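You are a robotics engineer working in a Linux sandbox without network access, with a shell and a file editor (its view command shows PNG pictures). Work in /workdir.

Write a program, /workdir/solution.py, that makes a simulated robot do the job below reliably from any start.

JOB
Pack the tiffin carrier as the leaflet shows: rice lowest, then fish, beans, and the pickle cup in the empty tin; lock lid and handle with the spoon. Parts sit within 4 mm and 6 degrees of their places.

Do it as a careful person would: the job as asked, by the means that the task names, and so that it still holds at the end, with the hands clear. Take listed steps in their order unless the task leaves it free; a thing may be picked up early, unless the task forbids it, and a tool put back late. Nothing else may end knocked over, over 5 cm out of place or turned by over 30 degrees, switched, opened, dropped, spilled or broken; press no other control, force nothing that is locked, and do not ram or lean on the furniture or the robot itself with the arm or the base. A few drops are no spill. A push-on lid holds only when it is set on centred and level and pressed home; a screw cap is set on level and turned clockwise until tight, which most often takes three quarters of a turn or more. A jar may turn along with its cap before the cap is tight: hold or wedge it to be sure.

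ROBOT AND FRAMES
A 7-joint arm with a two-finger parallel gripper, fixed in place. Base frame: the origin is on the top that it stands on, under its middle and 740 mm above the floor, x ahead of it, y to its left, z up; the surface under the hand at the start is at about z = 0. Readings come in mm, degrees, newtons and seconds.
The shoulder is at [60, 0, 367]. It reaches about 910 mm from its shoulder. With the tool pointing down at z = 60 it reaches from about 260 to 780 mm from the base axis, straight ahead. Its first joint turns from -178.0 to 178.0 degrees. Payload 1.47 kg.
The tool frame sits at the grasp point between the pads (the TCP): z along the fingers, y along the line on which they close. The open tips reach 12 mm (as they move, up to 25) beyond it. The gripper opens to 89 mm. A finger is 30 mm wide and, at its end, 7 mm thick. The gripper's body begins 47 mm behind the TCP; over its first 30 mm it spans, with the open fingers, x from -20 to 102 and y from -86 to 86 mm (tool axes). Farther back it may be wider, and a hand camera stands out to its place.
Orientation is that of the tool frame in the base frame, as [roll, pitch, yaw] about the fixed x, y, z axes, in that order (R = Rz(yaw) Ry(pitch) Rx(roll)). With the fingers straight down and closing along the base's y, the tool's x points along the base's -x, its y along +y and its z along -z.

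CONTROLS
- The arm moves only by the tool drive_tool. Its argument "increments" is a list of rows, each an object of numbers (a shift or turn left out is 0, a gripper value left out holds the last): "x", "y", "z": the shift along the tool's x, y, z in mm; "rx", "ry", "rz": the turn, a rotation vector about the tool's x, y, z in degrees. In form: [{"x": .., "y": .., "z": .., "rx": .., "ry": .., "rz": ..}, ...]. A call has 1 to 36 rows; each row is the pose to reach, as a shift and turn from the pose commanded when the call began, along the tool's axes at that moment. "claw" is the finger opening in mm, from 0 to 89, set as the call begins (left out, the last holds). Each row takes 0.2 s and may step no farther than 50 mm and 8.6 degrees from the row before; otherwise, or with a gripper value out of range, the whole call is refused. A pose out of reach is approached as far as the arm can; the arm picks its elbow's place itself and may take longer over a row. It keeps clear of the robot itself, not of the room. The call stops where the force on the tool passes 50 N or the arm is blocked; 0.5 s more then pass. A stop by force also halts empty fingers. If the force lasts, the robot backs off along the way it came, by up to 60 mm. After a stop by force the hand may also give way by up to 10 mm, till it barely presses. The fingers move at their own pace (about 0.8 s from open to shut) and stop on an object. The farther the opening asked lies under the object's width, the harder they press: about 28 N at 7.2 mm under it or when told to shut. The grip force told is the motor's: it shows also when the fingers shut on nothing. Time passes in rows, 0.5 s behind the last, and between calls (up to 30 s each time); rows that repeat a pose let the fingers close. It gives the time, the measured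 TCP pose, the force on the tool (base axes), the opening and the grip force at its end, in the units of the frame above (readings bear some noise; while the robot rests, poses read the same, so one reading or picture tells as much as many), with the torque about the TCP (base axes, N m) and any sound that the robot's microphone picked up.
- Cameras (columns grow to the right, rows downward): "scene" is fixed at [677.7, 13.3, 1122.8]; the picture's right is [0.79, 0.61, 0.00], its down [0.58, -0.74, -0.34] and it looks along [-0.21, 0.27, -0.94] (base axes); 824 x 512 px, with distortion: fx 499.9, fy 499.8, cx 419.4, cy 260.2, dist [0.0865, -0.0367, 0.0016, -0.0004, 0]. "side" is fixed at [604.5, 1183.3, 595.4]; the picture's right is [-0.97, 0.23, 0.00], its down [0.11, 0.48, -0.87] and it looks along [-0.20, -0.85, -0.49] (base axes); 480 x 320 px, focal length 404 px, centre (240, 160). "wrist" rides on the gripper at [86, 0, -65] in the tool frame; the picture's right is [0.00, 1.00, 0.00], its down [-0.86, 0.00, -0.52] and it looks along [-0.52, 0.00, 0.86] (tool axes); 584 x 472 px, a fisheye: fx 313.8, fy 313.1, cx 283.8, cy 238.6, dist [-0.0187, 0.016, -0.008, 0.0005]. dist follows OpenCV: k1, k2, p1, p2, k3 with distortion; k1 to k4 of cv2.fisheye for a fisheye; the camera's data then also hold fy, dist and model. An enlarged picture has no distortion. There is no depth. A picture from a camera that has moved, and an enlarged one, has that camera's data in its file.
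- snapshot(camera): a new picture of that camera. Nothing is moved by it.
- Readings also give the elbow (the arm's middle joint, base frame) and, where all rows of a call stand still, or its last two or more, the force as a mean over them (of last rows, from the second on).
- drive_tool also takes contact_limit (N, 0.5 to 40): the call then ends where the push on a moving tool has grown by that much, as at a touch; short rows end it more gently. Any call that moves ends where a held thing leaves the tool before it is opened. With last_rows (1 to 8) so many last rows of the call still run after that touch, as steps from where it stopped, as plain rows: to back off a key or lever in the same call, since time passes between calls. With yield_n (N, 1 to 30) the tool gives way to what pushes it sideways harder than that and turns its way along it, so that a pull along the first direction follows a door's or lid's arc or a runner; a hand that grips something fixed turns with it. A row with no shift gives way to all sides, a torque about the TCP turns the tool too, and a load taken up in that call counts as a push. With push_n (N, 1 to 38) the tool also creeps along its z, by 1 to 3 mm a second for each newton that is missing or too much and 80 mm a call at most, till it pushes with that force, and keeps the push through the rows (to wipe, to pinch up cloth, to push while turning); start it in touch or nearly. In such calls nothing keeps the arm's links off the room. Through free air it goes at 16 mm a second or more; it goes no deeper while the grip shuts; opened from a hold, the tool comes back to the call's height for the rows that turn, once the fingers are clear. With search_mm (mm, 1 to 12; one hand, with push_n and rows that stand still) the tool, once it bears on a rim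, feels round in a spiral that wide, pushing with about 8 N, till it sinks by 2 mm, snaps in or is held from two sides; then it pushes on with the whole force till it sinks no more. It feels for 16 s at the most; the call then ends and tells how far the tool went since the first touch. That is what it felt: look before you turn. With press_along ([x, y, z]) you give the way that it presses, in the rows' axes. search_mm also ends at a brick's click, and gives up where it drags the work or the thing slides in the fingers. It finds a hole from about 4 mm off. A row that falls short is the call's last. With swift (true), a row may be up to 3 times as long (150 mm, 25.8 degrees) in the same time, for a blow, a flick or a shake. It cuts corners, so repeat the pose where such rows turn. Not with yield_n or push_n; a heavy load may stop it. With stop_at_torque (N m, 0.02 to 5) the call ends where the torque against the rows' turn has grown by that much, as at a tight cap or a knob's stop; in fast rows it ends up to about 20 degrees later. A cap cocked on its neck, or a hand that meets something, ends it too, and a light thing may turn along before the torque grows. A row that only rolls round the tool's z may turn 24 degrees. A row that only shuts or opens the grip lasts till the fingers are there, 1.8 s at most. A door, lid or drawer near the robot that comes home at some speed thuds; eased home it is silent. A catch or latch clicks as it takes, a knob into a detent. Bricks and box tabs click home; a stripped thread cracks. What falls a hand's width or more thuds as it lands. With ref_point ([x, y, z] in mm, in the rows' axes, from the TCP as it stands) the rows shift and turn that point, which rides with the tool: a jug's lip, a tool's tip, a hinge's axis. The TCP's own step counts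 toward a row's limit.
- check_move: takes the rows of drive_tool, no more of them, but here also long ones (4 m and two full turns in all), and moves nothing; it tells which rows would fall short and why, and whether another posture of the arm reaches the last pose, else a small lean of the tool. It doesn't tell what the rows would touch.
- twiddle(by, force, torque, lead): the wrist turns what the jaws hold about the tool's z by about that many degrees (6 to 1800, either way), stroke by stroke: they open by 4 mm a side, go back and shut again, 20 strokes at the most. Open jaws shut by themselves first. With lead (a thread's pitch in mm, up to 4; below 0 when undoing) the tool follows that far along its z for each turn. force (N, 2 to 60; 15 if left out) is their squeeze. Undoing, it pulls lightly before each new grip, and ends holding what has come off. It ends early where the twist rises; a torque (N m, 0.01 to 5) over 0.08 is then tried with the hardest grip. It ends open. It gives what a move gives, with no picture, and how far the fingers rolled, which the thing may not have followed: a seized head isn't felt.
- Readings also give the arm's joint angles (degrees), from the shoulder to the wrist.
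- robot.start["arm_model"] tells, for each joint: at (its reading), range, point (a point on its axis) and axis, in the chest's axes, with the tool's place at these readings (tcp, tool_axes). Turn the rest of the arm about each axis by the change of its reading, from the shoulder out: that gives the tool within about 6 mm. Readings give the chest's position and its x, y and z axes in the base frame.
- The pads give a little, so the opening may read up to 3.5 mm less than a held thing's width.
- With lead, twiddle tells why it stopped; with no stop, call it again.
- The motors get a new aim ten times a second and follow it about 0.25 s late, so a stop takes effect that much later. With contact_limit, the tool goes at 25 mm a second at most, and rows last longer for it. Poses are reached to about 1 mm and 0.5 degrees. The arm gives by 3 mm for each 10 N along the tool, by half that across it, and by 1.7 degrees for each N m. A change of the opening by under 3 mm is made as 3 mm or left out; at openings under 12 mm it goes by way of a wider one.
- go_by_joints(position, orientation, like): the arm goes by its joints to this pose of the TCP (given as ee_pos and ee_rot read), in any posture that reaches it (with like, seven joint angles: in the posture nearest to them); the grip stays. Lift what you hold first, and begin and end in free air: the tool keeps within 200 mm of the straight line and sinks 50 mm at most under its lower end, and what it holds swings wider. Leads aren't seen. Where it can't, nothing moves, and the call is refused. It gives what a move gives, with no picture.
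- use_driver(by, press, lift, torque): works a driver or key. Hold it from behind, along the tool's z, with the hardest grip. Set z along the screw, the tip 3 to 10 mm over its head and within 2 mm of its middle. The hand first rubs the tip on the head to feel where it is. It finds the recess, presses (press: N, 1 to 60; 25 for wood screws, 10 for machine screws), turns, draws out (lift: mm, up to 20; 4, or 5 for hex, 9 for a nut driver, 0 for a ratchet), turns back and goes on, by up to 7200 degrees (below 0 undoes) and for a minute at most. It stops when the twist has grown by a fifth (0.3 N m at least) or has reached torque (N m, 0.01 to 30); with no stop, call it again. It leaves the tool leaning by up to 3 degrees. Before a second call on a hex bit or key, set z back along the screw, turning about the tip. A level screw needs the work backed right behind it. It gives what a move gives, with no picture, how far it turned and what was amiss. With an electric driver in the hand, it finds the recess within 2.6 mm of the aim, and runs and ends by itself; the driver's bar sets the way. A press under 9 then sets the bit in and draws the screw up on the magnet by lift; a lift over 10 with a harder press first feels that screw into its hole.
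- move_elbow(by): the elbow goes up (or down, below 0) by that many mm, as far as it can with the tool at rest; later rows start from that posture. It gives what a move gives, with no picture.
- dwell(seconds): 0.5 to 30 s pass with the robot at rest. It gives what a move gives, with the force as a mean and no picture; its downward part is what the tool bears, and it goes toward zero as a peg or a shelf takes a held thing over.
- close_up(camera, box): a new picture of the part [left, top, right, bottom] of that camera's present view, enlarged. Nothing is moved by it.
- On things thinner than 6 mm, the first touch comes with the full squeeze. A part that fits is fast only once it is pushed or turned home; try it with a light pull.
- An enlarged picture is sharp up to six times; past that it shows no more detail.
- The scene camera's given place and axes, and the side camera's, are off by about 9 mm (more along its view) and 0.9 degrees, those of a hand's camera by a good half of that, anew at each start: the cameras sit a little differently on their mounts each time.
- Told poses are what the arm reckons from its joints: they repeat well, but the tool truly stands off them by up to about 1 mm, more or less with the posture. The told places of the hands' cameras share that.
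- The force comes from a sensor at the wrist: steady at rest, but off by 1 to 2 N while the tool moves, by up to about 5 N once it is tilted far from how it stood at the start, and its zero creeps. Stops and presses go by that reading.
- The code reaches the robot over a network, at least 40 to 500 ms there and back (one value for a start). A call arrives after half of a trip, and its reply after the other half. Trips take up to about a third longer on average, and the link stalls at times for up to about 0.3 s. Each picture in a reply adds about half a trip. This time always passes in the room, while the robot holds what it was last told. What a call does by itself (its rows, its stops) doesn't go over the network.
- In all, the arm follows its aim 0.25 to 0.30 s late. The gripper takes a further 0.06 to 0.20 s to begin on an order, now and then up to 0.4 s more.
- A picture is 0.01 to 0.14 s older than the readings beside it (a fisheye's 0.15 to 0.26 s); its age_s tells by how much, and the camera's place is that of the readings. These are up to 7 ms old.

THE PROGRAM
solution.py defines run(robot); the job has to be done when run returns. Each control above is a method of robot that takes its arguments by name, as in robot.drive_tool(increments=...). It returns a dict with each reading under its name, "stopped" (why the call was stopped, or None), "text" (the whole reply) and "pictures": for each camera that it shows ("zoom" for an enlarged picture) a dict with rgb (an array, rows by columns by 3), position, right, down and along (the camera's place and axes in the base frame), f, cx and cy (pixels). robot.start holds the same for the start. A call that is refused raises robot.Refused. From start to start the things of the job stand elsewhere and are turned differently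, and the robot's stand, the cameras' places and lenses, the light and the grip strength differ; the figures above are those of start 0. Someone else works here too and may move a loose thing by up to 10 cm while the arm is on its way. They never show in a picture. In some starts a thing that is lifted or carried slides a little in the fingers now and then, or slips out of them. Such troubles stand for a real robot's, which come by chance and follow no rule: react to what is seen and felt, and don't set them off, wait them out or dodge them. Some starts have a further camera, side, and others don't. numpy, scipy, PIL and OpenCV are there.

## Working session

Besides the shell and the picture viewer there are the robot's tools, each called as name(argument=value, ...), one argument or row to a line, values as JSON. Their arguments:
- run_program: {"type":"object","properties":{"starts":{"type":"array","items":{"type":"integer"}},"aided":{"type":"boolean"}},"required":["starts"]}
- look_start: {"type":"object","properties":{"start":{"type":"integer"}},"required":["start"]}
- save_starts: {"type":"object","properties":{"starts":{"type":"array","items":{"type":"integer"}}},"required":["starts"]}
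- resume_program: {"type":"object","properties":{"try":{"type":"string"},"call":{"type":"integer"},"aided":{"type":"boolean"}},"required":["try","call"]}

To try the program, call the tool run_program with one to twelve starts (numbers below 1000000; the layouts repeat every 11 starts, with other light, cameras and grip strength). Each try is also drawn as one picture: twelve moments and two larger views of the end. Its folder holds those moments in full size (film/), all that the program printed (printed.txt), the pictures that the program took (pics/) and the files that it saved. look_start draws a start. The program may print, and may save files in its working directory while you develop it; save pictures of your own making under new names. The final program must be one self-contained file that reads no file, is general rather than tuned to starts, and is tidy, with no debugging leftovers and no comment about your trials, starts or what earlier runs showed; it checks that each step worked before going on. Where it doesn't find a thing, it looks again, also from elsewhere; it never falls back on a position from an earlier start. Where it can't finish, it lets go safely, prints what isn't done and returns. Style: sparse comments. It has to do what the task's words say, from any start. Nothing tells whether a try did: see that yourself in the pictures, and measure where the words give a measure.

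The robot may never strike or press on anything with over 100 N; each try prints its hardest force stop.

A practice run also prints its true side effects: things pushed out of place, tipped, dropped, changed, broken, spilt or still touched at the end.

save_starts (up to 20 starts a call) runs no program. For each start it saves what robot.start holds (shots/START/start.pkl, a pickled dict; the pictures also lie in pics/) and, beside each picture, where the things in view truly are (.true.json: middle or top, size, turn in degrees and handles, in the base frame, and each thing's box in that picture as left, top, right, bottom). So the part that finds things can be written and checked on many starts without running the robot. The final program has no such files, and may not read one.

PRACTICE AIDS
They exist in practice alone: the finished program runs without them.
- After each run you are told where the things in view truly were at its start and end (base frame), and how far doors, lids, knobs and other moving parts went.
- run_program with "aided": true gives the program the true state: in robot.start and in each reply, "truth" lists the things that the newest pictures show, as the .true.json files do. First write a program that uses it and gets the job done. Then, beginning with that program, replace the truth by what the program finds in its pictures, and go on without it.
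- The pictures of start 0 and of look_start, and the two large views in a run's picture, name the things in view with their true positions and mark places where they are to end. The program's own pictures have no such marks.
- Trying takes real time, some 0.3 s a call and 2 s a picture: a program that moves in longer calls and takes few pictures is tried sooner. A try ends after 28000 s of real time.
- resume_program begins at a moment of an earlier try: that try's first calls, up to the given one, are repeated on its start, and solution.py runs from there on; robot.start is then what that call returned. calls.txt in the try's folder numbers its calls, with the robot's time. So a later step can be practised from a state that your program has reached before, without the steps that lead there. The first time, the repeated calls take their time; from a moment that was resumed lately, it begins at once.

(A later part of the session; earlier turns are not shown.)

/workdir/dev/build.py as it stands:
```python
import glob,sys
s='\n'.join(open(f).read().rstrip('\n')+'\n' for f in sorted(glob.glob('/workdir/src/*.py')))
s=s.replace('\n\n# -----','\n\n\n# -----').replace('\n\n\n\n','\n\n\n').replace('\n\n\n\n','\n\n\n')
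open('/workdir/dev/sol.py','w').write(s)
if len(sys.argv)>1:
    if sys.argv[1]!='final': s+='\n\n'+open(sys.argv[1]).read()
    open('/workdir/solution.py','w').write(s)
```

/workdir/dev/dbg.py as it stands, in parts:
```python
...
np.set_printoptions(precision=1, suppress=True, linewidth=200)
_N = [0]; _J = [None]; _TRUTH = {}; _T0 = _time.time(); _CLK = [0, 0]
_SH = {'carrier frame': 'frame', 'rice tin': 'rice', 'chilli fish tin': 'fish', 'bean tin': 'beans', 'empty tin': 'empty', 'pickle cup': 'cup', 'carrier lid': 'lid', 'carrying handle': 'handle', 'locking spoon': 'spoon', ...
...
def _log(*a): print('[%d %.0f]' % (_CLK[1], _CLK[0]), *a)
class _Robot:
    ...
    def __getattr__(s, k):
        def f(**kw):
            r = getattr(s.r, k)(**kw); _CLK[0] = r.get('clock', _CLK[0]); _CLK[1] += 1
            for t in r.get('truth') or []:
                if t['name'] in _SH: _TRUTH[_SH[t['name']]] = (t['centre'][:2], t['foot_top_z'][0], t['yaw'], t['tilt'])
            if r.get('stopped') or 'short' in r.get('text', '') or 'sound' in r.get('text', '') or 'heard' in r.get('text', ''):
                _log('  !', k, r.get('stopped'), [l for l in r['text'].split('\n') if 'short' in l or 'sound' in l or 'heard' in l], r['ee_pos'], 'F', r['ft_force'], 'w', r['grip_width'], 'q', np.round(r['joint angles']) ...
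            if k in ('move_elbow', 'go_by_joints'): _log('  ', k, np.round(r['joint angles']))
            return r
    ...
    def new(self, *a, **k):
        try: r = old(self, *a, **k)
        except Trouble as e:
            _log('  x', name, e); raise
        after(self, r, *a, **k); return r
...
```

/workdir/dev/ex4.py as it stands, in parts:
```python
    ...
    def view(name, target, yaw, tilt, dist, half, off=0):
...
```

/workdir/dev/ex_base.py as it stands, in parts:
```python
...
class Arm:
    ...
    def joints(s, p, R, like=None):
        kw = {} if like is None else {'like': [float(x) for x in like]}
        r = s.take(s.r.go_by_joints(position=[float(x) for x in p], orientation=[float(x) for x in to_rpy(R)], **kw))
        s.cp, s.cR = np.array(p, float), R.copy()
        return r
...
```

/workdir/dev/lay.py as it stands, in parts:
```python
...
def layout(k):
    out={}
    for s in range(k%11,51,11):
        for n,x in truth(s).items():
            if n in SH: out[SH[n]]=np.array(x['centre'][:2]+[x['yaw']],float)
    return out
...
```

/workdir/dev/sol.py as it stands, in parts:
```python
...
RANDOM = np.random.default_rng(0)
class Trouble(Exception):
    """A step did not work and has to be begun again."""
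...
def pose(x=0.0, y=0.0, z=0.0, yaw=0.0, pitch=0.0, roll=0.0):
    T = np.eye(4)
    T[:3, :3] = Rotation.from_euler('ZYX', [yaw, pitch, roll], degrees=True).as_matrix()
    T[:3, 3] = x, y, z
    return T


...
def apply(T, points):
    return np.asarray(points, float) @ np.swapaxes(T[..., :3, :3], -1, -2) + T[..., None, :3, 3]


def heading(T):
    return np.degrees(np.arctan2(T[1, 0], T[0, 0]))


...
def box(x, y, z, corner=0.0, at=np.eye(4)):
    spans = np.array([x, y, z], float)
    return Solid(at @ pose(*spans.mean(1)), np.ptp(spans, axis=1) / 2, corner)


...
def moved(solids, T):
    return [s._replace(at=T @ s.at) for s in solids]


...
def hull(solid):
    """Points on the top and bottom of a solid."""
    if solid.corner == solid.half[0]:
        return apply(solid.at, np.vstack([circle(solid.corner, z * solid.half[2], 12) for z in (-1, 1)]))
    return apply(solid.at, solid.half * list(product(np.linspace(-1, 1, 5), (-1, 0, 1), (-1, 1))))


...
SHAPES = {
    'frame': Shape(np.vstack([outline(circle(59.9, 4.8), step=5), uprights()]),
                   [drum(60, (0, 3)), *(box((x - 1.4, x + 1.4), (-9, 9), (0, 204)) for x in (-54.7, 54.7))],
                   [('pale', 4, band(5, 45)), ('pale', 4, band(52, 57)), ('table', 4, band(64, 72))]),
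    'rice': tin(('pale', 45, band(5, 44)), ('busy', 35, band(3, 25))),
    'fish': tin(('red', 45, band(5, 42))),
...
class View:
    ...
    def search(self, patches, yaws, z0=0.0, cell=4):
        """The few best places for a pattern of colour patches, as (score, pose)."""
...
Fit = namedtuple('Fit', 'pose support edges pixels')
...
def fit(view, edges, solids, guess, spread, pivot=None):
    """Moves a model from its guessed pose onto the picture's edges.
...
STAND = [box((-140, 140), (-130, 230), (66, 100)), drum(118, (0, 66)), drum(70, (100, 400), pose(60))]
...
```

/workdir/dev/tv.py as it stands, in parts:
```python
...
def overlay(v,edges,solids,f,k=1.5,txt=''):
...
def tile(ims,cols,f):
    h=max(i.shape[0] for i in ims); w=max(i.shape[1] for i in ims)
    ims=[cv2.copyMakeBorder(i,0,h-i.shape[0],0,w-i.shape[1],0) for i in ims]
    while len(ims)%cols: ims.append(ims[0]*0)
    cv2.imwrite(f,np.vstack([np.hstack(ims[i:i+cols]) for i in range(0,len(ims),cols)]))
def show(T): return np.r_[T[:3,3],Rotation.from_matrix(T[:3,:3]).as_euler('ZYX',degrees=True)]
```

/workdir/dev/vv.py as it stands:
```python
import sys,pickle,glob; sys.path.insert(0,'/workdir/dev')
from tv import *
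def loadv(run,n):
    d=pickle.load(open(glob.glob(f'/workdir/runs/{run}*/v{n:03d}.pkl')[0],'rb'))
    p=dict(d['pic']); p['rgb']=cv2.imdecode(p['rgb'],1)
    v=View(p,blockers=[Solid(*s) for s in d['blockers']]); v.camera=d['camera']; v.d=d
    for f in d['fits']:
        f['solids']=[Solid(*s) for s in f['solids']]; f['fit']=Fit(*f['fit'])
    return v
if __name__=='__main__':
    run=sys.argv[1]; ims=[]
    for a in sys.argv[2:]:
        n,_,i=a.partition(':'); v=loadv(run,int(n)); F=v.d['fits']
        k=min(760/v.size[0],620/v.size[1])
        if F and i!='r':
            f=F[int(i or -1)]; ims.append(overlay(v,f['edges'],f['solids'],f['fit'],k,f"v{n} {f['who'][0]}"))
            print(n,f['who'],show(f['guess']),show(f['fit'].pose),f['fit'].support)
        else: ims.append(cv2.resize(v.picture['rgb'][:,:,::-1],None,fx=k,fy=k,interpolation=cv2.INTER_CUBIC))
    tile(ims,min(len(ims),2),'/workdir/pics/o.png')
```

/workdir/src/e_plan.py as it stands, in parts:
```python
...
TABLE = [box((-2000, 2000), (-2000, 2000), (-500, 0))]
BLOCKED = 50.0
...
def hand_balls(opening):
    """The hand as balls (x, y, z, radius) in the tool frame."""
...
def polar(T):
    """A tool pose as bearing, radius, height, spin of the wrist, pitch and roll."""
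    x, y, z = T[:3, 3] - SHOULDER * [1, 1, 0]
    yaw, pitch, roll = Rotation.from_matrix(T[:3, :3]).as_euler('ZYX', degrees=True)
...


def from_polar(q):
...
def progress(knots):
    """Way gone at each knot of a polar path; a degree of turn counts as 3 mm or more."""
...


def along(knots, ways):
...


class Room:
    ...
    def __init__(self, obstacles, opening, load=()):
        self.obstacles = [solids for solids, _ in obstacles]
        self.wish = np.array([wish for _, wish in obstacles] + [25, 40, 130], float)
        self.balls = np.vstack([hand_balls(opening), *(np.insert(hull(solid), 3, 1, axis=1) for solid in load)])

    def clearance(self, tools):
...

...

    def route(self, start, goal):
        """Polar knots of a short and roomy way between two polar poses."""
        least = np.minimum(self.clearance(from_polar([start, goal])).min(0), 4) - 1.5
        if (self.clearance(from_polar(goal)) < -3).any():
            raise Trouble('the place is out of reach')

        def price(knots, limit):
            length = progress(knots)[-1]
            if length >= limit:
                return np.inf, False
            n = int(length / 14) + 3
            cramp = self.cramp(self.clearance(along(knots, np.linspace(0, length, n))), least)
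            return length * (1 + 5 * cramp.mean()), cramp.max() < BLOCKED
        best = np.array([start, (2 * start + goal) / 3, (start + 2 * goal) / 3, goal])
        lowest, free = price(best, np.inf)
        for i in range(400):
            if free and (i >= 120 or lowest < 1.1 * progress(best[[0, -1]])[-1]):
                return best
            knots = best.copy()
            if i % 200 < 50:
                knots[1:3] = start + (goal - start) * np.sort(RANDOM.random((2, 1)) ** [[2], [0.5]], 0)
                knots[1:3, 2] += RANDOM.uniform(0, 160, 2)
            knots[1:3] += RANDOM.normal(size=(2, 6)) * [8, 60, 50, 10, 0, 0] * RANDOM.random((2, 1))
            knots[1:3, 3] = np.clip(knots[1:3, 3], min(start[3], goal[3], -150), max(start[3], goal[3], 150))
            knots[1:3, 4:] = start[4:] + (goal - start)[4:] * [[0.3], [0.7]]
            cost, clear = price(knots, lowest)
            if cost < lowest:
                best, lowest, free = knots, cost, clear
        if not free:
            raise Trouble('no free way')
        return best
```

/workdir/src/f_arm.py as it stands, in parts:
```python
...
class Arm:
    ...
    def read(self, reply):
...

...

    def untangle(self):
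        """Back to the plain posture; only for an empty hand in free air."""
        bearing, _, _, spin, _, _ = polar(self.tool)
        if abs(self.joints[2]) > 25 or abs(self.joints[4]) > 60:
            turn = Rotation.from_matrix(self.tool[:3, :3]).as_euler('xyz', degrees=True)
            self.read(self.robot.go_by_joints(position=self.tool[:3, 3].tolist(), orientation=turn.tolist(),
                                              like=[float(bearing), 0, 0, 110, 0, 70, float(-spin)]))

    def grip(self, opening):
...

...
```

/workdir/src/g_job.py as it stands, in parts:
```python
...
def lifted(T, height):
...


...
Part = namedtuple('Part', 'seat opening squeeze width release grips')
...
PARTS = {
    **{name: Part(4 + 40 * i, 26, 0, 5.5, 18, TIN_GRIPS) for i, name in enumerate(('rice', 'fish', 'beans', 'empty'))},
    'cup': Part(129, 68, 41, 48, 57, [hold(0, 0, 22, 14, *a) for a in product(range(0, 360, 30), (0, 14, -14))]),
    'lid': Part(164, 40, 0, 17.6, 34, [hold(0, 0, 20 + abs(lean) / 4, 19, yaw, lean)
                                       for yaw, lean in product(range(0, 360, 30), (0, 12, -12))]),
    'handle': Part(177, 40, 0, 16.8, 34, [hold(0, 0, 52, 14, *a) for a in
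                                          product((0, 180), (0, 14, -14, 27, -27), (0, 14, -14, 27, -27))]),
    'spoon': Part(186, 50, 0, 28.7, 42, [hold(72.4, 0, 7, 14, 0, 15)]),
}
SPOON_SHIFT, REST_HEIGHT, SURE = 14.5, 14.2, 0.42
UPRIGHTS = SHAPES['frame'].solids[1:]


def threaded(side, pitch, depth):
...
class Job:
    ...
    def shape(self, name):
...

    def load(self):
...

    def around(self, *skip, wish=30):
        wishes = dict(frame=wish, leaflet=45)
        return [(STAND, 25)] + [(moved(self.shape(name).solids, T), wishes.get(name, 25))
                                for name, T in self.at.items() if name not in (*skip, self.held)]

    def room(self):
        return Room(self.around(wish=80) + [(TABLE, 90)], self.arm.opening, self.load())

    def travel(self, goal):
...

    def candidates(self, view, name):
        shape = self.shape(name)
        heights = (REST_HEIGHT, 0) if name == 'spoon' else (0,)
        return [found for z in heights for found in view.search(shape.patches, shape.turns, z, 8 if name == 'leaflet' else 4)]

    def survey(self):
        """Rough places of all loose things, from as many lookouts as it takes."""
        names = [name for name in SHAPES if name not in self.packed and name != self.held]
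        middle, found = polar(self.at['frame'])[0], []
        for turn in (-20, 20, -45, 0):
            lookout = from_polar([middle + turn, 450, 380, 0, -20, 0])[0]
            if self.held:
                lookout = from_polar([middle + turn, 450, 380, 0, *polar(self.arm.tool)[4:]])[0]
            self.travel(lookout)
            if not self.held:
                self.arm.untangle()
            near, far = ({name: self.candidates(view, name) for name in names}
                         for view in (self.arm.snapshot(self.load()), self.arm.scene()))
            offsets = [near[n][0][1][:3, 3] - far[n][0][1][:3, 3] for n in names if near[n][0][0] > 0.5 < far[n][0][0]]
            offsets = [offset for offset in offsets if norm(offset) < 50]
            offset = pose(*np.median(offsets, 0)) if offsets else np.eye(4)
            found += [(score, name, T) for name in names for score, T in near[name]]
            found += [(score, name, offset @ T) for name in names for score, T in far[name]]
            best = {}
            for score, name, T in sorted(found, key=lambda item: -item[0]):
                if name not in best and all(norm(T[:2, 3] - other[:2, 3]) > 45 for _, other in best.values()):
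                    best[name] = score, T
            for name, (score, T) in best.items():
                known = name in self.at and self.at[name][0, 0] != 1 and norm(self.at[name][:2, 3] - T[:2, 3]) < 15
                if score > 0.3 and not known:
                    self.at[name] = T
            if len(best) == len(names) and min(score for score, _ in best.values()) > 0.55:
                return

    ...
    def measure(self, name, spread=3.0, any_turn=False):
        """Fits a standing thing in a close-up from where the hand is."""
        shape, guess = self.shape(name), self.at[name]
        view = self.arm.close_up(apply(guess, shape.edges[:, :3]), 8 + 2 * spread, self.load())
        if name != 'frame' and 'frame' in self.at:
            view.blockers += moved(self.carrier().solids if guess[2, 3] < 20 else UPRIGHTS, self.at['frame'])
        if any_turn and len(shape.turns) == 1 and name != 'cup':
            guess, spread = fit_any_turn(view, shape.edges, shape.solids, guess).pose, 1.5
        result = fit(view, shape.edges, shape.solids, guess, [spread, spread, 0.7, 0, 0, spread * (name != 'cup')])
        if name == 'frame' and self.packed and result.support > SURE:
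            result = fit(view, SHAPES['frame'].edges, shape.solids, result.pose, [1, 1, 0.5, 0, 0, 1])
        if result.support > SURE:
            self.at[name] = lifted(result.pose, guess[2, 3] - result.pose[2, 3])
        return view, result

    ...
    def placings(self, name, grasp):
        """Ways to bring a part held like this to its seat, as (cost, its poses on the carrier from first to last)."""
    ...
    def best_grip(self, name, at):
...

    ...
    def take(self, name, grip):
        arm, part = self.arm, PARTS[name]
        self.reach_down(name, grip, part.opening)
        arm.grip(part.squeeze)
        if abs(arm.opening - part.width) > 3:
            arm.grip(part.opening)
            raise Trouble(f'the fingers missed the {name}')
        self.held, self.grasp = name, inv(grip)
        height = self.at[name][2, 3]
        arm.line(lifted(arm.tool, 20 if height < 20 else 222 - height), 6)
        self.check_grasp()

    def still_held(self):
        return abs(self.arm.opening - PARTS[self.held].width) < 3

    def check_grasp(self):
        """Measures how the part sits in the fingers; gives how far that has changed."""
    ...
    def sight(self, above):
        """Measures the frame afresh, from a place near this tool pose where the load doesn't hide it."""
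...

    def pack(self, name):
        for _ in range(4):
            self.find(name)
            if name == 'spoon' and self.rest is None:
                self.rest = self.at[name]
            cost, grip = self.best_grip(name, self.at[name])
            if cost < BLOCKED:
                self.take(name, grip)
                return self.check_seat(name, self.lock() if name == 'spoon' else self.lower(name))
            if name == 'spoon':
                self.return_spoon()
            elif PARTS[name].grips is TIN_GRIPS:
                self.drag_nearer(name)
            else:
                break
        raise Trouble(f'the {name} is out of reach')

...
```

View /workdir/runs/012_start1/film.png

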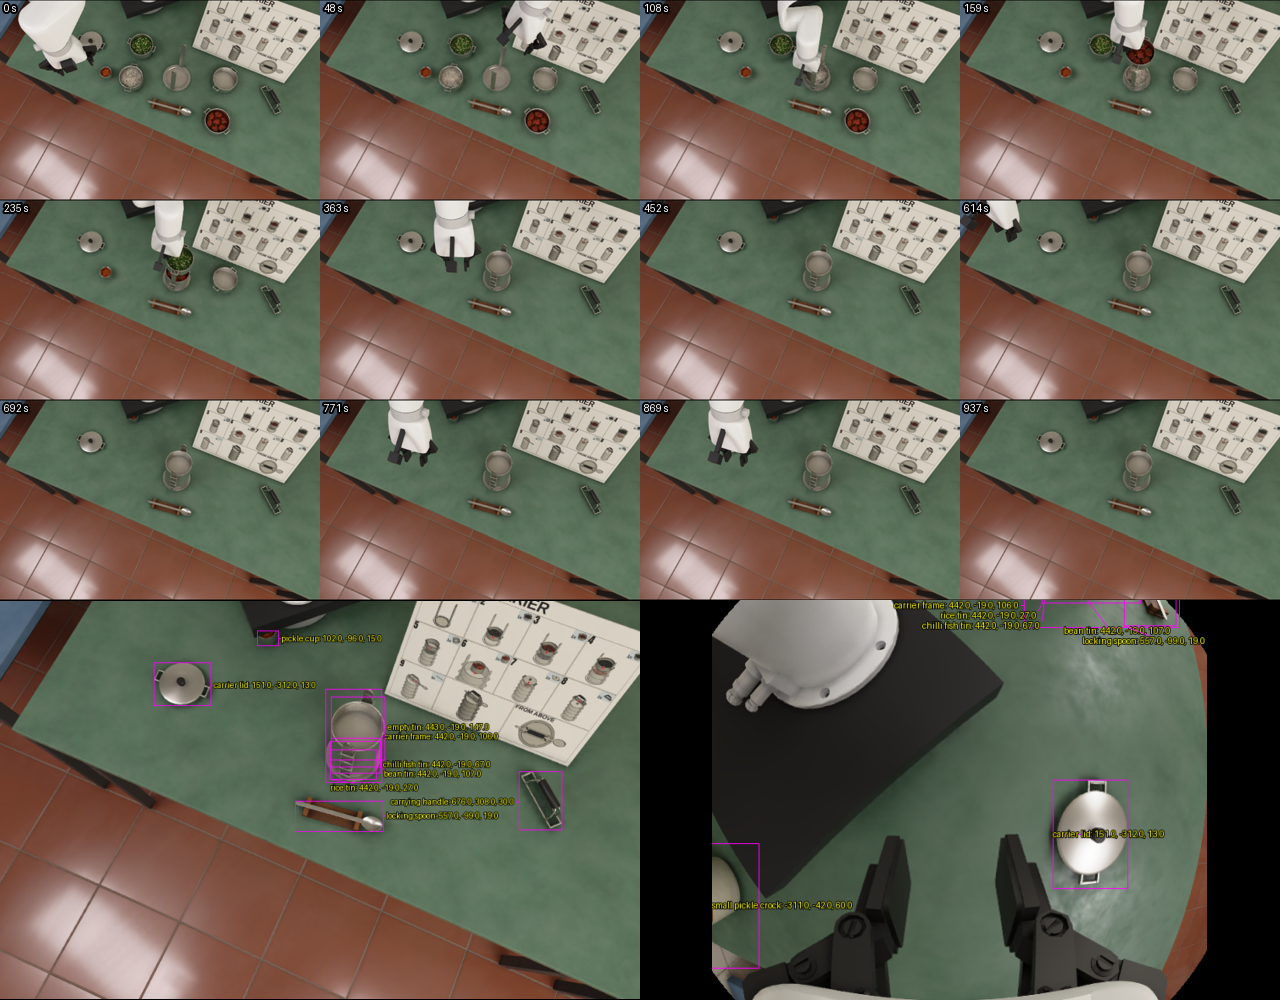

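```bash
cd /workdir; sed -n 150,160p runs/012_start1/calls.txt | cut -c1-600; python3 dev/vv.py 012_start1 49 50 51 52
```

```text
150 325.0 s drive_tool
151 328.5 s drive_tool
152 330.4 s drive_tool
153 332.4 s drive_tool
154 332.6 s close_up
155 337.2 s drive_tool
156 340.8 s drive_tool
157 342.2 s move_elbow
158 342.4 s snapshot
159 342.8 s close_up
160 348.0 s drive_tool
49 ['check_grasp', 'new', 'take'] [ 316.96 -296.49   19.45    0.11    0.68    0.53] [ 316.93 -296.51   19.45    0.11    0.67    0.54] 0.7825078343616836
51 ['measure', 'new', 'spot'] [ 110. -100.    0.    0.    0.    0.] [103.6  -96.36   0.1    0.     0.     0.  ] 0.5600590506762846
```

View /workdir/pics/o.png

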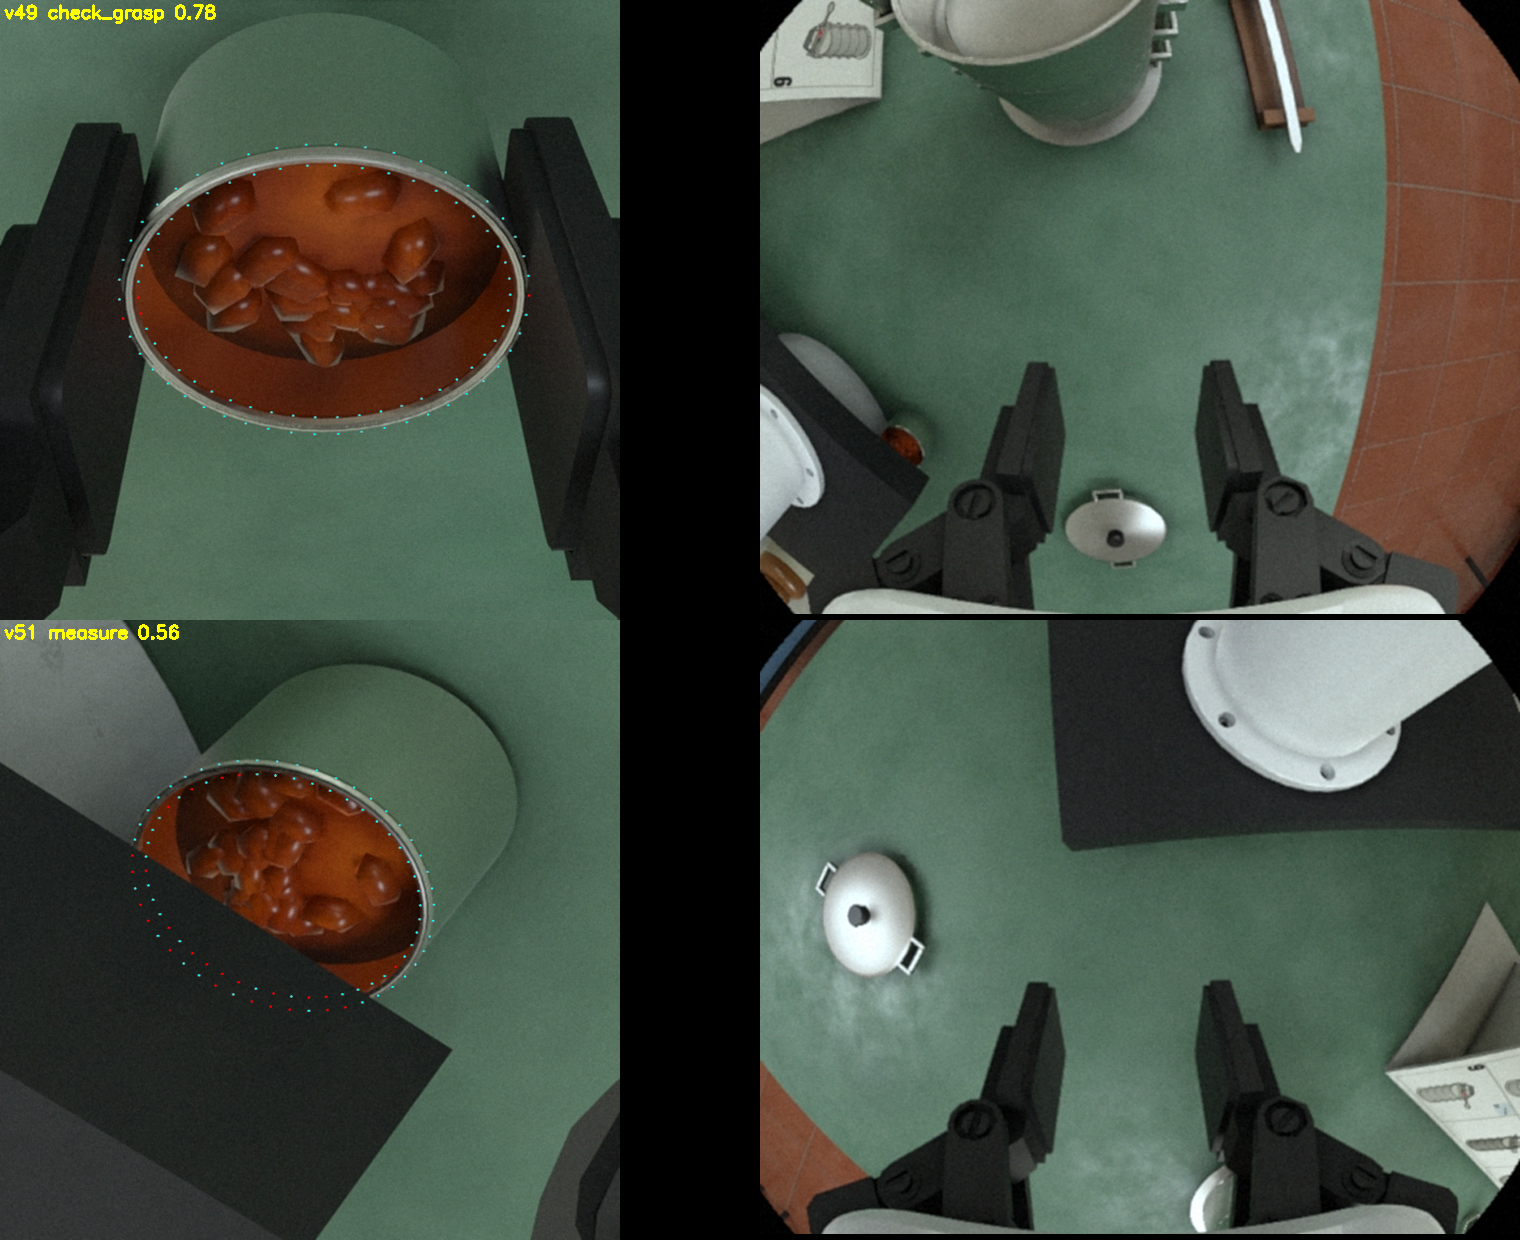

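```bash
cd /workdir; cat > dev/t_sp.py <<'EOF'
from vv import *
S=SHAPES['spoon']; ims=[]
for n in (88,91,89,92):
    v=loadv('012_start0',n); g=v.d['fits'][0]['guess']
    for z in (0,14.2):
        # same ray, other height
        c=v.camera[:3,3]; p=g[:3,3]+[0,0,8]; T=g.copy(); 
        if n in(88,91): T[:2,3]=(c+(p-c)*(c[2]-z-8)/(c[2]-p[2]))[:2]
        else: T[:2,3]=[519.8,228.5]
        T[2,3]=z
        for sz in (0.7,6):
            f=fit(v,S.edges,S.solids,T,[4,4,sz,0,0,4]); print(n,z,sz,show(f.pose),round(f.support,2))
    ims.append(overlay(v,S.edges,S.solids,f,min(760/v.size[0],620/v.size[1])))
tile(ims,2,'/workdir/pics/o.png')
EOF
python3 dev/t_sp.py
```

```text
88 0 0.7 [519.88 230.95   0.35  79.94   0.     0.  ] 0.74
88 0 6 [519.3  226.42  13.15  79.86   0.     0.  ] 0.96
88 14.2 0.7 [519.27 226.2   14.06  79.86   0.     0.  ] 0.96
88 14.2 6 [519.29 226.29  13.69  79.86   0.     0.  ] 0.96
91 0 0.7 [519.76 228.93   0.26  79.89   0.     0.  ] 0.72
91 0 6 [519.45 226.92  13.35  79.86   0.     0.  ] 0.96
91 14.2 0.7 [519.42 226.75  14.1   79.86   0.     0.  ] 0.96
91 14.2 6 [519.43 226.81  13.85  79.86   0.     0.  ] 0.96
89 0 0.7 [517.64 219.06   0.63  79.84   0.     0.  ] 0.4
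89 0 6 [519.79 226.87  13.87  79.81   0.     0.  ] 0.94
89 14.2 0.7 [519.83 227.09  14.06  79.81   0.     0.  ] 0.93
89 14.2 6 [519.82 227.    13.99  79.81   0.     0.  ] 0.94
92 0 0.7 [517.2  216.47   0.87  79.78   0.     0.  ] 0.44
92 0 6 [519.66 226.74  13.77  79.81   0.     0.  ] 0.94
92 14.2 0.7 [519.71 227.    13.99  79.81   0.     0.  ] 0.93
92 14.2 6 [519.68 226.87  13.88  79.81   0.     0.  ] 0.94
```

View /workdir/pics/o.png

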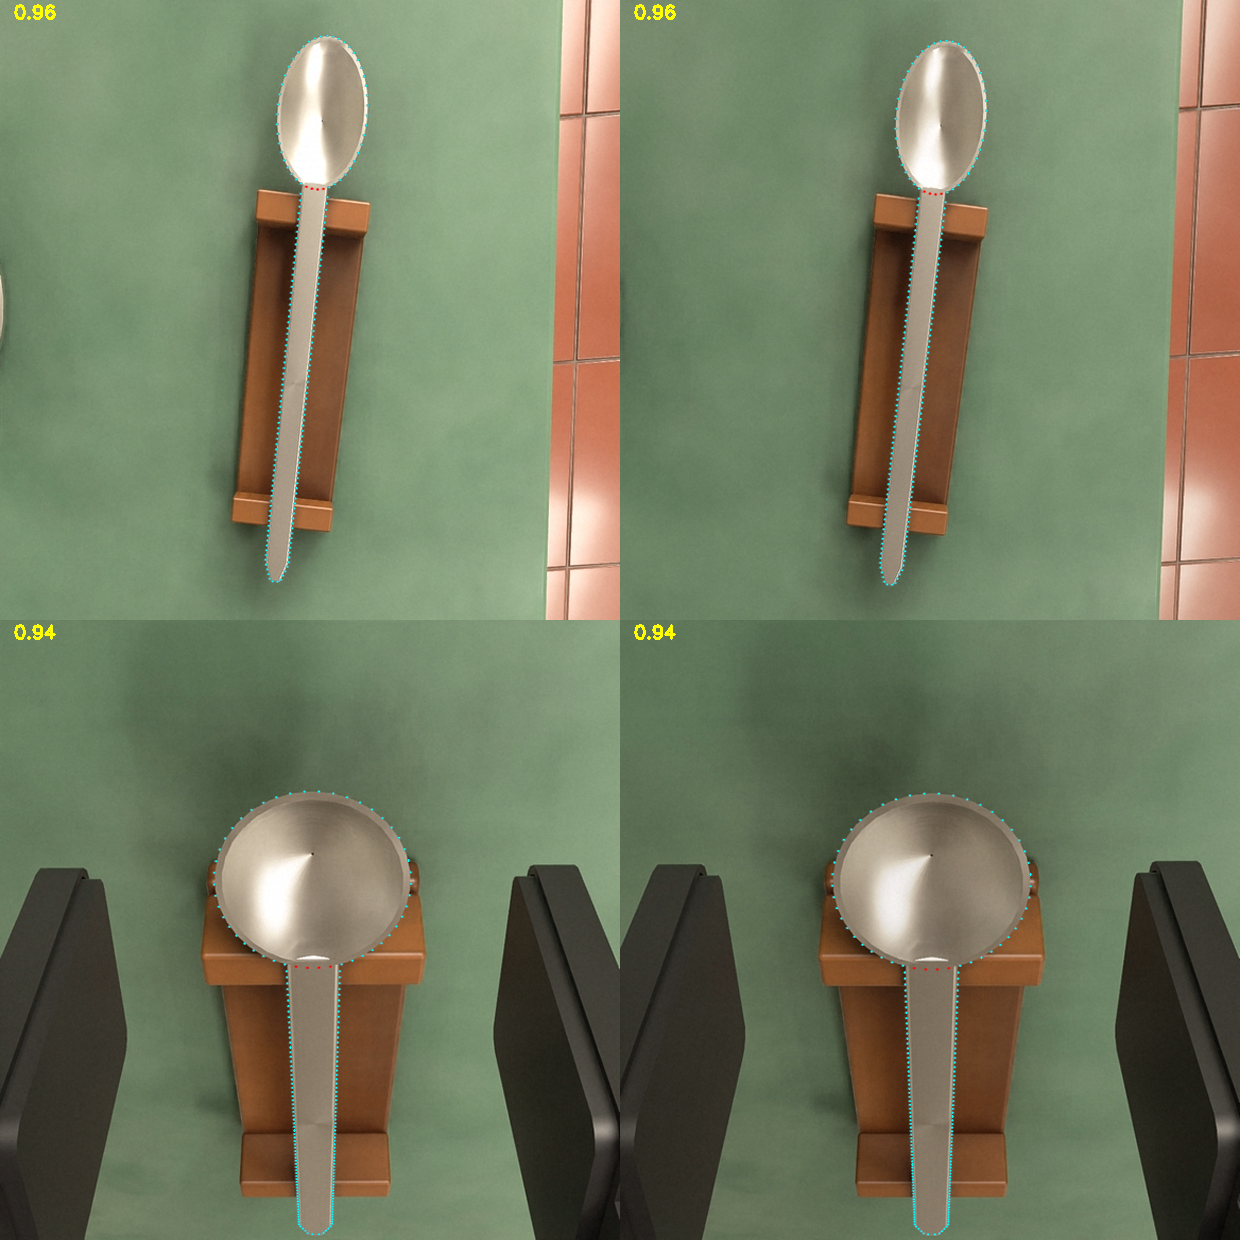

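```bash
cd /workdir; python3 - <<'EOF'
p='src/e_plan.py'; s=open(p).read()
a=s.index("    def route(self, start, goal):")
s=s[:a]+'''    def route(self, start, goal):
        """Polar knots of a short and roomy way between two polar poses; a load is kept low."""
        least = np.minimum(self.clearance(from_polar([start, goal])).min(0), 4) - 1.5
        if (self.clearance(from_polar(goal)) < -3).any():
            raise Trouble('the place is out of reach')

        def price(knots, limit):
            length = progress(knots)[-1]
            if length >= limit:
                return np.inf, False
            tools = along(knots, np.linspace(0, length, int(length / 14) + 3))
            cramp = self.cramp(self.clearance(tools), least)
            height = apply(tools, self.load)[..., 2].min(1).clip(0).mean() if len(self.load) else 0
            return length * (1 + 8 * cramp.mean() + height / 25), cramp.max() < BLOCKED

        def draft(shares):
            return start + (goal - start) * np.r_[0, shares, 1][:, None]
        best = draft([0.25, 0.5, 0.75])
        lowest, free = price(best, np.inf)
        if free and (lowest < 1.1 * progress(best)[-1] or progress(best)[-1] < 60):
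            return best
        for i in range(900):
            if free and i >= (300 if len(self.load) else 120):
                return best
            if i % 300 < 50:
                knots = draft(np.sort(RANDOM.random(3) ** [2, 1, 0.3]))
                knots[1:4, 2] = RANDOM.choice([start[2], goal[2]]) + RANDOM.uniform(0, 160) * RANDOM.random(3)
            else:
                knots = best.copy()
            nudge = RANDOM.normal(size=(3, 4)) * [8, 60, 50, 10] * RANDOM.random((3, 1)) ** 3
            knots[1:4, :4] += nudge
            knots[1:4, 3] = np.clip(knots[1:4, 3], min(start[3], goal[3], -150), max(start[3], goal[3], 150))
            cost, clear = price(knots, lowest)
            if cost < lowest:
                best, lowest, free = knots, cost, clear
        if not free:
            raise Trouble('no free way')
        return best
'''
s=s.replace("""        self.balls = np.vstack([hand_balls(opening), *(np.insert(hull(solid), 3, 1, axis=1) for solid in load)])
""","""        self.load = np.vstack([np.zeros((0, 3)), *map(hull, load)])
        self.balls = np.vstack([hand_balls(opening), np.insert(self.load, 3, 1, axis=1)])
""")
open(p,'w').write(s)

p='src/f_arm.py'; s=open(p).read()
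s=s.replace('''    def untangle(self):
        """Back to the plain posture; only for an empty hand in free air."""
        bearing, _, _, spin, _, _ = polar(self.tool)
        if abs(self.joints[2]) > 25 or abs(self.joints[4]) > 60:
            turn''','''    def tangled(self):
        return abs(self.joints[2]) > 40 or abs(self.joints[4]) > 60

    def untangle(self):
        """Back to the plain posture; only for an empty hand in free air."""
        bearing, _, _, spin, _, _ = polar(self.tool)
        if self.tangled():
            turn''')
open(p,'w').write(s)

p='src/g_job.py'; s=open(p).read()
s=s.replace("'cup': Part(129, 68, 41, 48, 57,","'cup': Part(129, 68, 45.5, 47.6, 57,").replace("'lid': Part(164, 40, 0, 17.6, 34,","'lid': Part(164, 40, 14, 17.6, 34,").replace("'handle': Part(177, 40, 0, 16.8, 34,","'handle': Part(177, 40, 13, 16.8, 34,").replace("'spoon': Part(186, 50, 0, 28.7, 42,","'spoon': Part(186, 50, 24, 28.7, 42,")
s=s.replace("[(TABLE, 90)], self.arm.opening","[(TABLE, 18 if self.held else 90)], self.arm.opening")
s=s.replace("""        heights = (REST_HEIGHT, 0) if name == 'spoon' else (0,)
        return [found for z in heights for found in view.search(shape.patches, shape.turns, z, 8 if name == 'leaflet' else 4)]
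""","""        return view.search(shape.patches, shape.turns, REST_HEIGHT * (name == 'spoon'), 8 if name == 'leaflet' else 4)
""")
s=s.replace("""        result = fit(view, shape.edges, shape.solids, guess, [spread, spread, 0.7, 0, 0, spread * (name != 'cup')])
""","""        rise = 1.5 * spread if name == 'spoon' else 0.7
        result = fit(view, shape.edges, shape.solids, guess, [spread, spread, rise, 0, 0, spread * (name != 'cup')])
""")
s=s.replace("""            self.at[name] = lifted(result.pose, guess[2, 3] - result.pose[2, 3])
""","""            self.at[name] = lifted(result.pose, (guess[2, 3] - result.pose[2, 3]) * (name != 'spoon'))
""")
s=s.replace("""    def pack(self, name):
        for _ in range(4):
""","""    def pack(self, name):
        for _ in range(4):
            if self.arm.tangled():
                self.travel(from_polar([polar(self.arm.tool)[0], 450, 400, 0, -20, 0])[0])
                self.arm.untangle()
""")
s=s.replace("""    def still_held(self):
        return abs(self.arm.opening - PARTS[self.held].width) < 3
""","""    def still_held(self):
        part = PARTS[self.held]
        return (part.squeeze + part.width) / 2 < self.arm.opening < part.width + 3
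""")
s=s.replace("""        if abs(arm.opening - part.width) > 3:
            arm.grip(part.opening)
            raise Trouble(f'the fingers missed the {name}')
        self.held, self.grasp = name, inv(grip)
""","""        self.held, self.grasp = name, inv(grip)
        if not self.still_held():
            self.held = None
            arm.grip(part.opening)
            raise Trouble(f'the fingers missed the {name}')
""")
s=s.replace("""                known = name in self.at and self.at[name][0, 0] != 1 and norm(self.at[name][:2, 3] - T[:2, 3]) < 15
""","""                known = name in self.at and self.at[name][0, 0] != 1 and norm(self.at[name][:2, 3] - T[:2, 3]) < 15
                known |= name == 'frame' and bool(self.packed) and norm(self.at[name][:2, 3] - T[:2, 3]) > 140
""")
open(p,'w').write(s)

p='dev/dbg.py'; s=open(p).read()
s=s.replace("""                if t['name'] in _SH: _TRUTH[_SH[t['name']]] = (t['centre'][:2], t['foot_top_z'][0], t['yaw'], t['tilt'])
""","""                n = _SH.get(t['name'], t['name']); new = (t['centre'][:2], t['foot_top_z'][0], t['yaw'], t['tilt'])
                if n in _TRUTH and _J[0] and n != _J[0].held and (norm(np.subtract(new[0], _TRUTH[n][0])) > 3 or abs(new[1] - _TRUTH[n][1]) > 3) and n != _LAST[0]:
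                    _log('  ** MOVED', n, _TRUTH[n], '->', new)
                _TRUTH[n] = new
            if _J[0] and _J[0].held: _LAST[0] = _J[0].held
""").replace("_N = [0];","_LAST = [None]; _N = [0];")
open(p,'w').write(s)
EOF
python3 dev/build.py dev/dbg.py; cat dev/t_plan.py
```

```text
from tv import *
class Rb:
    def __init__(s,k): s.start=pickle.load(open(f'/workdir/shots/{k}/start.pkl','rb'))
for k in range(11):
    L=layout(k); j=Job(Rb(k)); t=time.time()
    j.at={n:pose(*v[:2],14.2*(n=='spoon'),v[2]) for n,v in L.items() if n!='rest'}; o=[]
    for n in PARTS:
        c,g=j.best_grip(n,j.at[n]); pc,way=j.placings(n,inv(g))[0]; q=polar(j.at[n]@g); q2=polar(j.at['frame']@way[0]@g)
        o.append('%s %.1f+%.1f s%d>%d l%d%s'%(n[:3],c-pc,pc,q[3],q2[3],q[4],'/%d'%q[5] if abs(q[5])>1 else '')+(' r%d p%d'%(q2[1],polar(way[0])[4]) if n=='spoon' else ''))
        j.packed[n]=way[-1]; del j.at[n]
    print(k,' | '.join(o),'%.1fs'%(time.time()-t))
```

```bash
cd /workdir; python3 - <<'EOF'
p='src/g_job.py'; s=open(p).read()
s=s.replace("""        return [(STAND, 25)] + [(moved(self.shape(name).solids, T), wishes.get(name, 25))
                                for name, T in self.at.items() if name not in (*skip, self.held)]
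""","""        fixed = [(STAND, 25)] + ([] if self.rest is None or 'spoon' in skip else [(moved(REST, self.rest), 15)])
        return fixed + [(moved(self.shape(name).solids, T), wishes.get(name, 25))
                        for name, T in self.at.items() if name not in (*skip, self.held)]
""")
s=s.replace("UPRIGHTS = SHAPES['frame'].solids[1:]\n","UPRIGHTS = SHAPES['frame'].solids[1:]\nREST = [box((-74, 48), (-19, 19), (-REST_HEIGHT, 5))]\n")
open(p,'w').write(s)
EOF
python3 dev/build.py dev/dbg.py
cat > dev/t_route.py <<'EOF'
from tv import *
import matplotlib; matplotlib.use('Agg'); import matplotlib.pyplot as plt
class Rb:
    def __init__(s,k): s.start=pickle.load(open(f'/workdir/shots/{k}/start.pkl','rb'))
ks=[int(a) for a in sys.argv[1:]]
fig,ax=plt.subplots(2,len(ks),figsize=(6*len(ks),10),squeeze=False)
for col,k in enumerate(ks):
    L=layout(k); j=Job(Rb(k))
    j.at={n:pose(*v[:2],14.2*(n=='spoon'),v[2]) for n,v in L.items() if n!='rest'}; j.rest=j.at['spoon']
    for n,T in j.at.items():
        for s in moved(SHAPES[n].solids,T): h=hull(s); ax[0,col].plot(h[:,0],h[:,1],'k.',ms=2)
    for n in PARTS:
        c,g=j.best_grip(n,j.at[n])
        if c<BLOCKED:
            j.held=n; j.grasp=inv(g); j.arm.tool=lifted(j.at[n]@g,20); j.arm.opening=PARTS[n].width
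            pc,way=j.placings(n,inv(g))[0]; out=[]
            j.travel=lambda T: out.append(T); j.measure=lambda *a,**k:(None,Fit(None,1,None,None))
            j.sight(j.at['frame']@(pose(z=250,yaw=heading(way[0])) if n=='spoon' else way[0])@g)
            t=time.time(); R=j.room(); kn=R.route(polar(j.arm.tool),polar(out[0])); t=time.time()-t
            w=np.linspace(0,progress(kn)[-1],60); T=along(kn,w); P=(T@inv(g))[:,:3,3]
            ax[0,col].plot(P[:,0],P[:,1],label=n); ax[1,col].plot(w,P[:,2])
            print(k,n,'%.1fs'%t,'len %.0f'%w[-1],'clear',R.clearance(T).min(0).round(), 'end', (inv(j.at['frame'])@out[0]@inv(g))[:3,3].round())
        j.held=None; j.packed[n]=way[-1]; del j.at[n]
    ax[0,col].axis('equal'); ax[0,col].legend()
plt.tight_layout(); plt.savefig('/workdir/pics/o.png',dpi=80)
EOF
python3 dev/t_route.py 0 1 3
```

```text
Traceback (most recent call last):
  File "/workdir/dev/t_route.py", line 2, in <module>
    import matplotlib; matplotlib.use('Agg'); import matplotlib.pyplot as plt
    ^^^^^^^^^^^^^^^^^
ModuleNotFoundError: No module named 'matplotlib'
```

```bash
cd /workdir; cat > dev/t_route.py <<'EOF'
from tv import *
class Rb:
    def __init__(s,k): s.start=pickle.load(open(f'/workdir/shots/{k}/start.pkl','rb'))
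ks=[int(a) for a in sys.argv[1:]]; ims=[]
COL=[(200,200,200),(0,0,255),(0,200,0),(255,200,0),(0,128,255),(255,0,255),(255,0,0),(0,255,255)]
for col,k in enumerate(ks):
    L=layout(k); j=Job(Rb(k)); im=np.zeros((1000,520,3),np.uint8)
    px=lambda p:np.c_[60+p[:,0]*.5,360-p[:,1]*.45].astype(np.int32)
    j.at={n:pose(*v[:2],14.2*(n=='spoon'),v[2]) for n,v in L.items() if n!='rest'}; j.rest=j.at['spoon']
    for s in STAND+[s for n,T in j.at.items() for s in moved(SHAPES[n].solids,T)]:
        cv2.polylines(im,[cv2.convexHull(px(hull(s)))],True,(90,90,90))
    for n,c_ in zip(PARTS,COL):
        c,g=j.best_grip(n,j.at[n]); pc,way=j.placings(n,inv(g))[0]
        if c<BLOCKED:
            j.held=n; j.grasp=inv(g); j.arm.tool=lifted(j.at[n]@g,20); j.arm.opening=PARTS[n].width
            out=[]
            j.travel=lambda T: out.append(T); j.measure=lambda *a,**k:(None,Fit(None,1,None,None))
            j.sight(j.at['frame']@(pose(z=250,yaw=heading(way[0])) if n=='spoon' else way[0])@g)
            t=time.time(); R=j.room(); kn=R.route(polar(j.arm.tool),polar(out[0])); t=time.time()-t
            w=np.linspace(0,progress(kn)[-1],60); T=along(kn,w); P=(T@inv(g))[:,:3,3]
            cv2.polylines(im,[px(P)],False,c_,1,cv2.LINE_AA); cv2.polylines(im,[np.c_[w*.5,990-P[:,2]*.8].astype(np.int32)],False,c_,1,cv2.LINE_AA)
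            print(k,n,'%.1fs'%t,'len %.0f'%w[-1],'clear',R.clearance(T).min(0).round(), 'end', (inv(j.at['frame'])@out[0]@inv(g))[:3,3].round())
        j.held=None; j.packed[n]=way[-1]; del j.at[n]
    ims.append(im)
tile(ims,len(ims),'/workdir/pics/o.png')
EOF
python3 dev/t_route.py 0 1 3
```

```text
0 rice 1.1s len 534 clear [119.  90.  38. 338. 103. 257.  51. 176. 437.  74. 187.  19. 258. 153. 142.] end [-50. -47. 267.]
0 fish 1.1s len 505 clear [170. 132.  32. 246.  79. 279. 424. 221. 105. 230.  16.  25. 223. 166.] end [-50.  47. 267.]
0 beans 1.1s len 506 clear [ 33. 155.  34. 232.  48.  85. 380. 161. 162.  19. 276.  46.  79.] end [-50.  47. 267.]
0 empty 1.3s len 641 clear [147. 216.  27. 237. 309. 130. 206.  54.  19. 211. 179. 143.] end [-20. -82. 237.]
0 cup 0.7s len 337 clear [ 81.  94.  50. 144. 484.  90. 256.  19. 315. 100. 121.] end [  0. -40. 267.]
0 lid 1.3s len 547 clear [ 58. 131.  38. 452. 125. 209.  17. 245.  79. 151.] end [  0. -24. 267.]
0 handle 1.2s len 617 clear [187. 150.  53. 128.  36.  17.  24. 283. 235.] end [-17.  70. 267.]
0 spoon 1.1s len 519 clear [188.  14.   2. 190.  28. 106. 278. 261.] end [-96.  70. 265.]
1 rice 0.8s len 320 clear [ 89.  77.  40. 243.  25. 245.  38. 143. 422.  70. 172.  19. 306. 117. 129.] end [-50. -47. 267.]
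1 fish 1.0s len 450 clear [161.  71.  39. 254.  23. 371. 432. 179.  37. 159.  19.  77. 193. 129.] end [-50.  47. 267.]
1 beans 1.0s len 433 clear [ 32. 181.   5. 193. 117. 110. 342. 178. 127.  19. 306.  45. 119.] end [-50.  47. 267.]
1 empty 0.8s len 314 clear [147. 150.  42. 375. 432. 106. 135.  44.  19. 263. 193. 129.] end [-50.  47. 267.]
1 cup 0.7s len 372 clear [104. 137.  35.  92. 427. 128. 231.  19. 318. 139. 162.] end [  0. -40. 237.]
1 lid 1.4s len 600 clear [ 61. 135.  27. 438. 132. 216.  16. 308.  83. 142.] end [  5. -61. 267.]
1 handle 1.0s len 469 clear [174. 149.  44. 122.  40.  16.  27. 244. 208.] end [-20.  70. 237.]
1 spoon 1.0s len 476 clear [190.  14.   9.  76.  28.  98. 281. 257.] end [-96.  70. 265.]
3 rice 1.1s len 608 clear [121.  85.  36. 314.  99. 201.  88. 113. 369.  70. 282.  15. 296. 167. 126.] end [-50. -47. 267.]
3 fish 1.1s len 539 clear [160.  35.  45. 238.  38. 335. 330.  92.  22. 195.  17.  16. 191. 126.] end [-50. -47. 267.]
3 beans 0.8s len 318 clear [ 22. 244.  25. 159. 257.  97. 310. 242.  87.  19. 262.  31. 119.] end [-21.  82. 267.]
3 empty 1.1s len 575 clear [165.  68.  29. 326. 331.  74.  58. 131.  19.  66. 212. 182.] end [-20. -82. 237.]
3 cup 0.8s len 586 clear [123. 119.  34. 138. 327. 103. 243.  16. 294. 169. 163.] end [  0.  40. 267.]
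3 lid 1.6s len 757 clear [ 26.  61.  31. 337.  44. 294.  17. 209.  38. 250.] end [ 14. -73. 267.]
3 handle 1.1s len 508 clear [135. 248.  48. 247.  21.  16.  77. 174. 132.] end [-20.  70. 237.]
3 spoon 1.0s len 442 clear [112.  14.  29. 206.  28.  45. 233. 202.] end [-96.  70. 265.]
```

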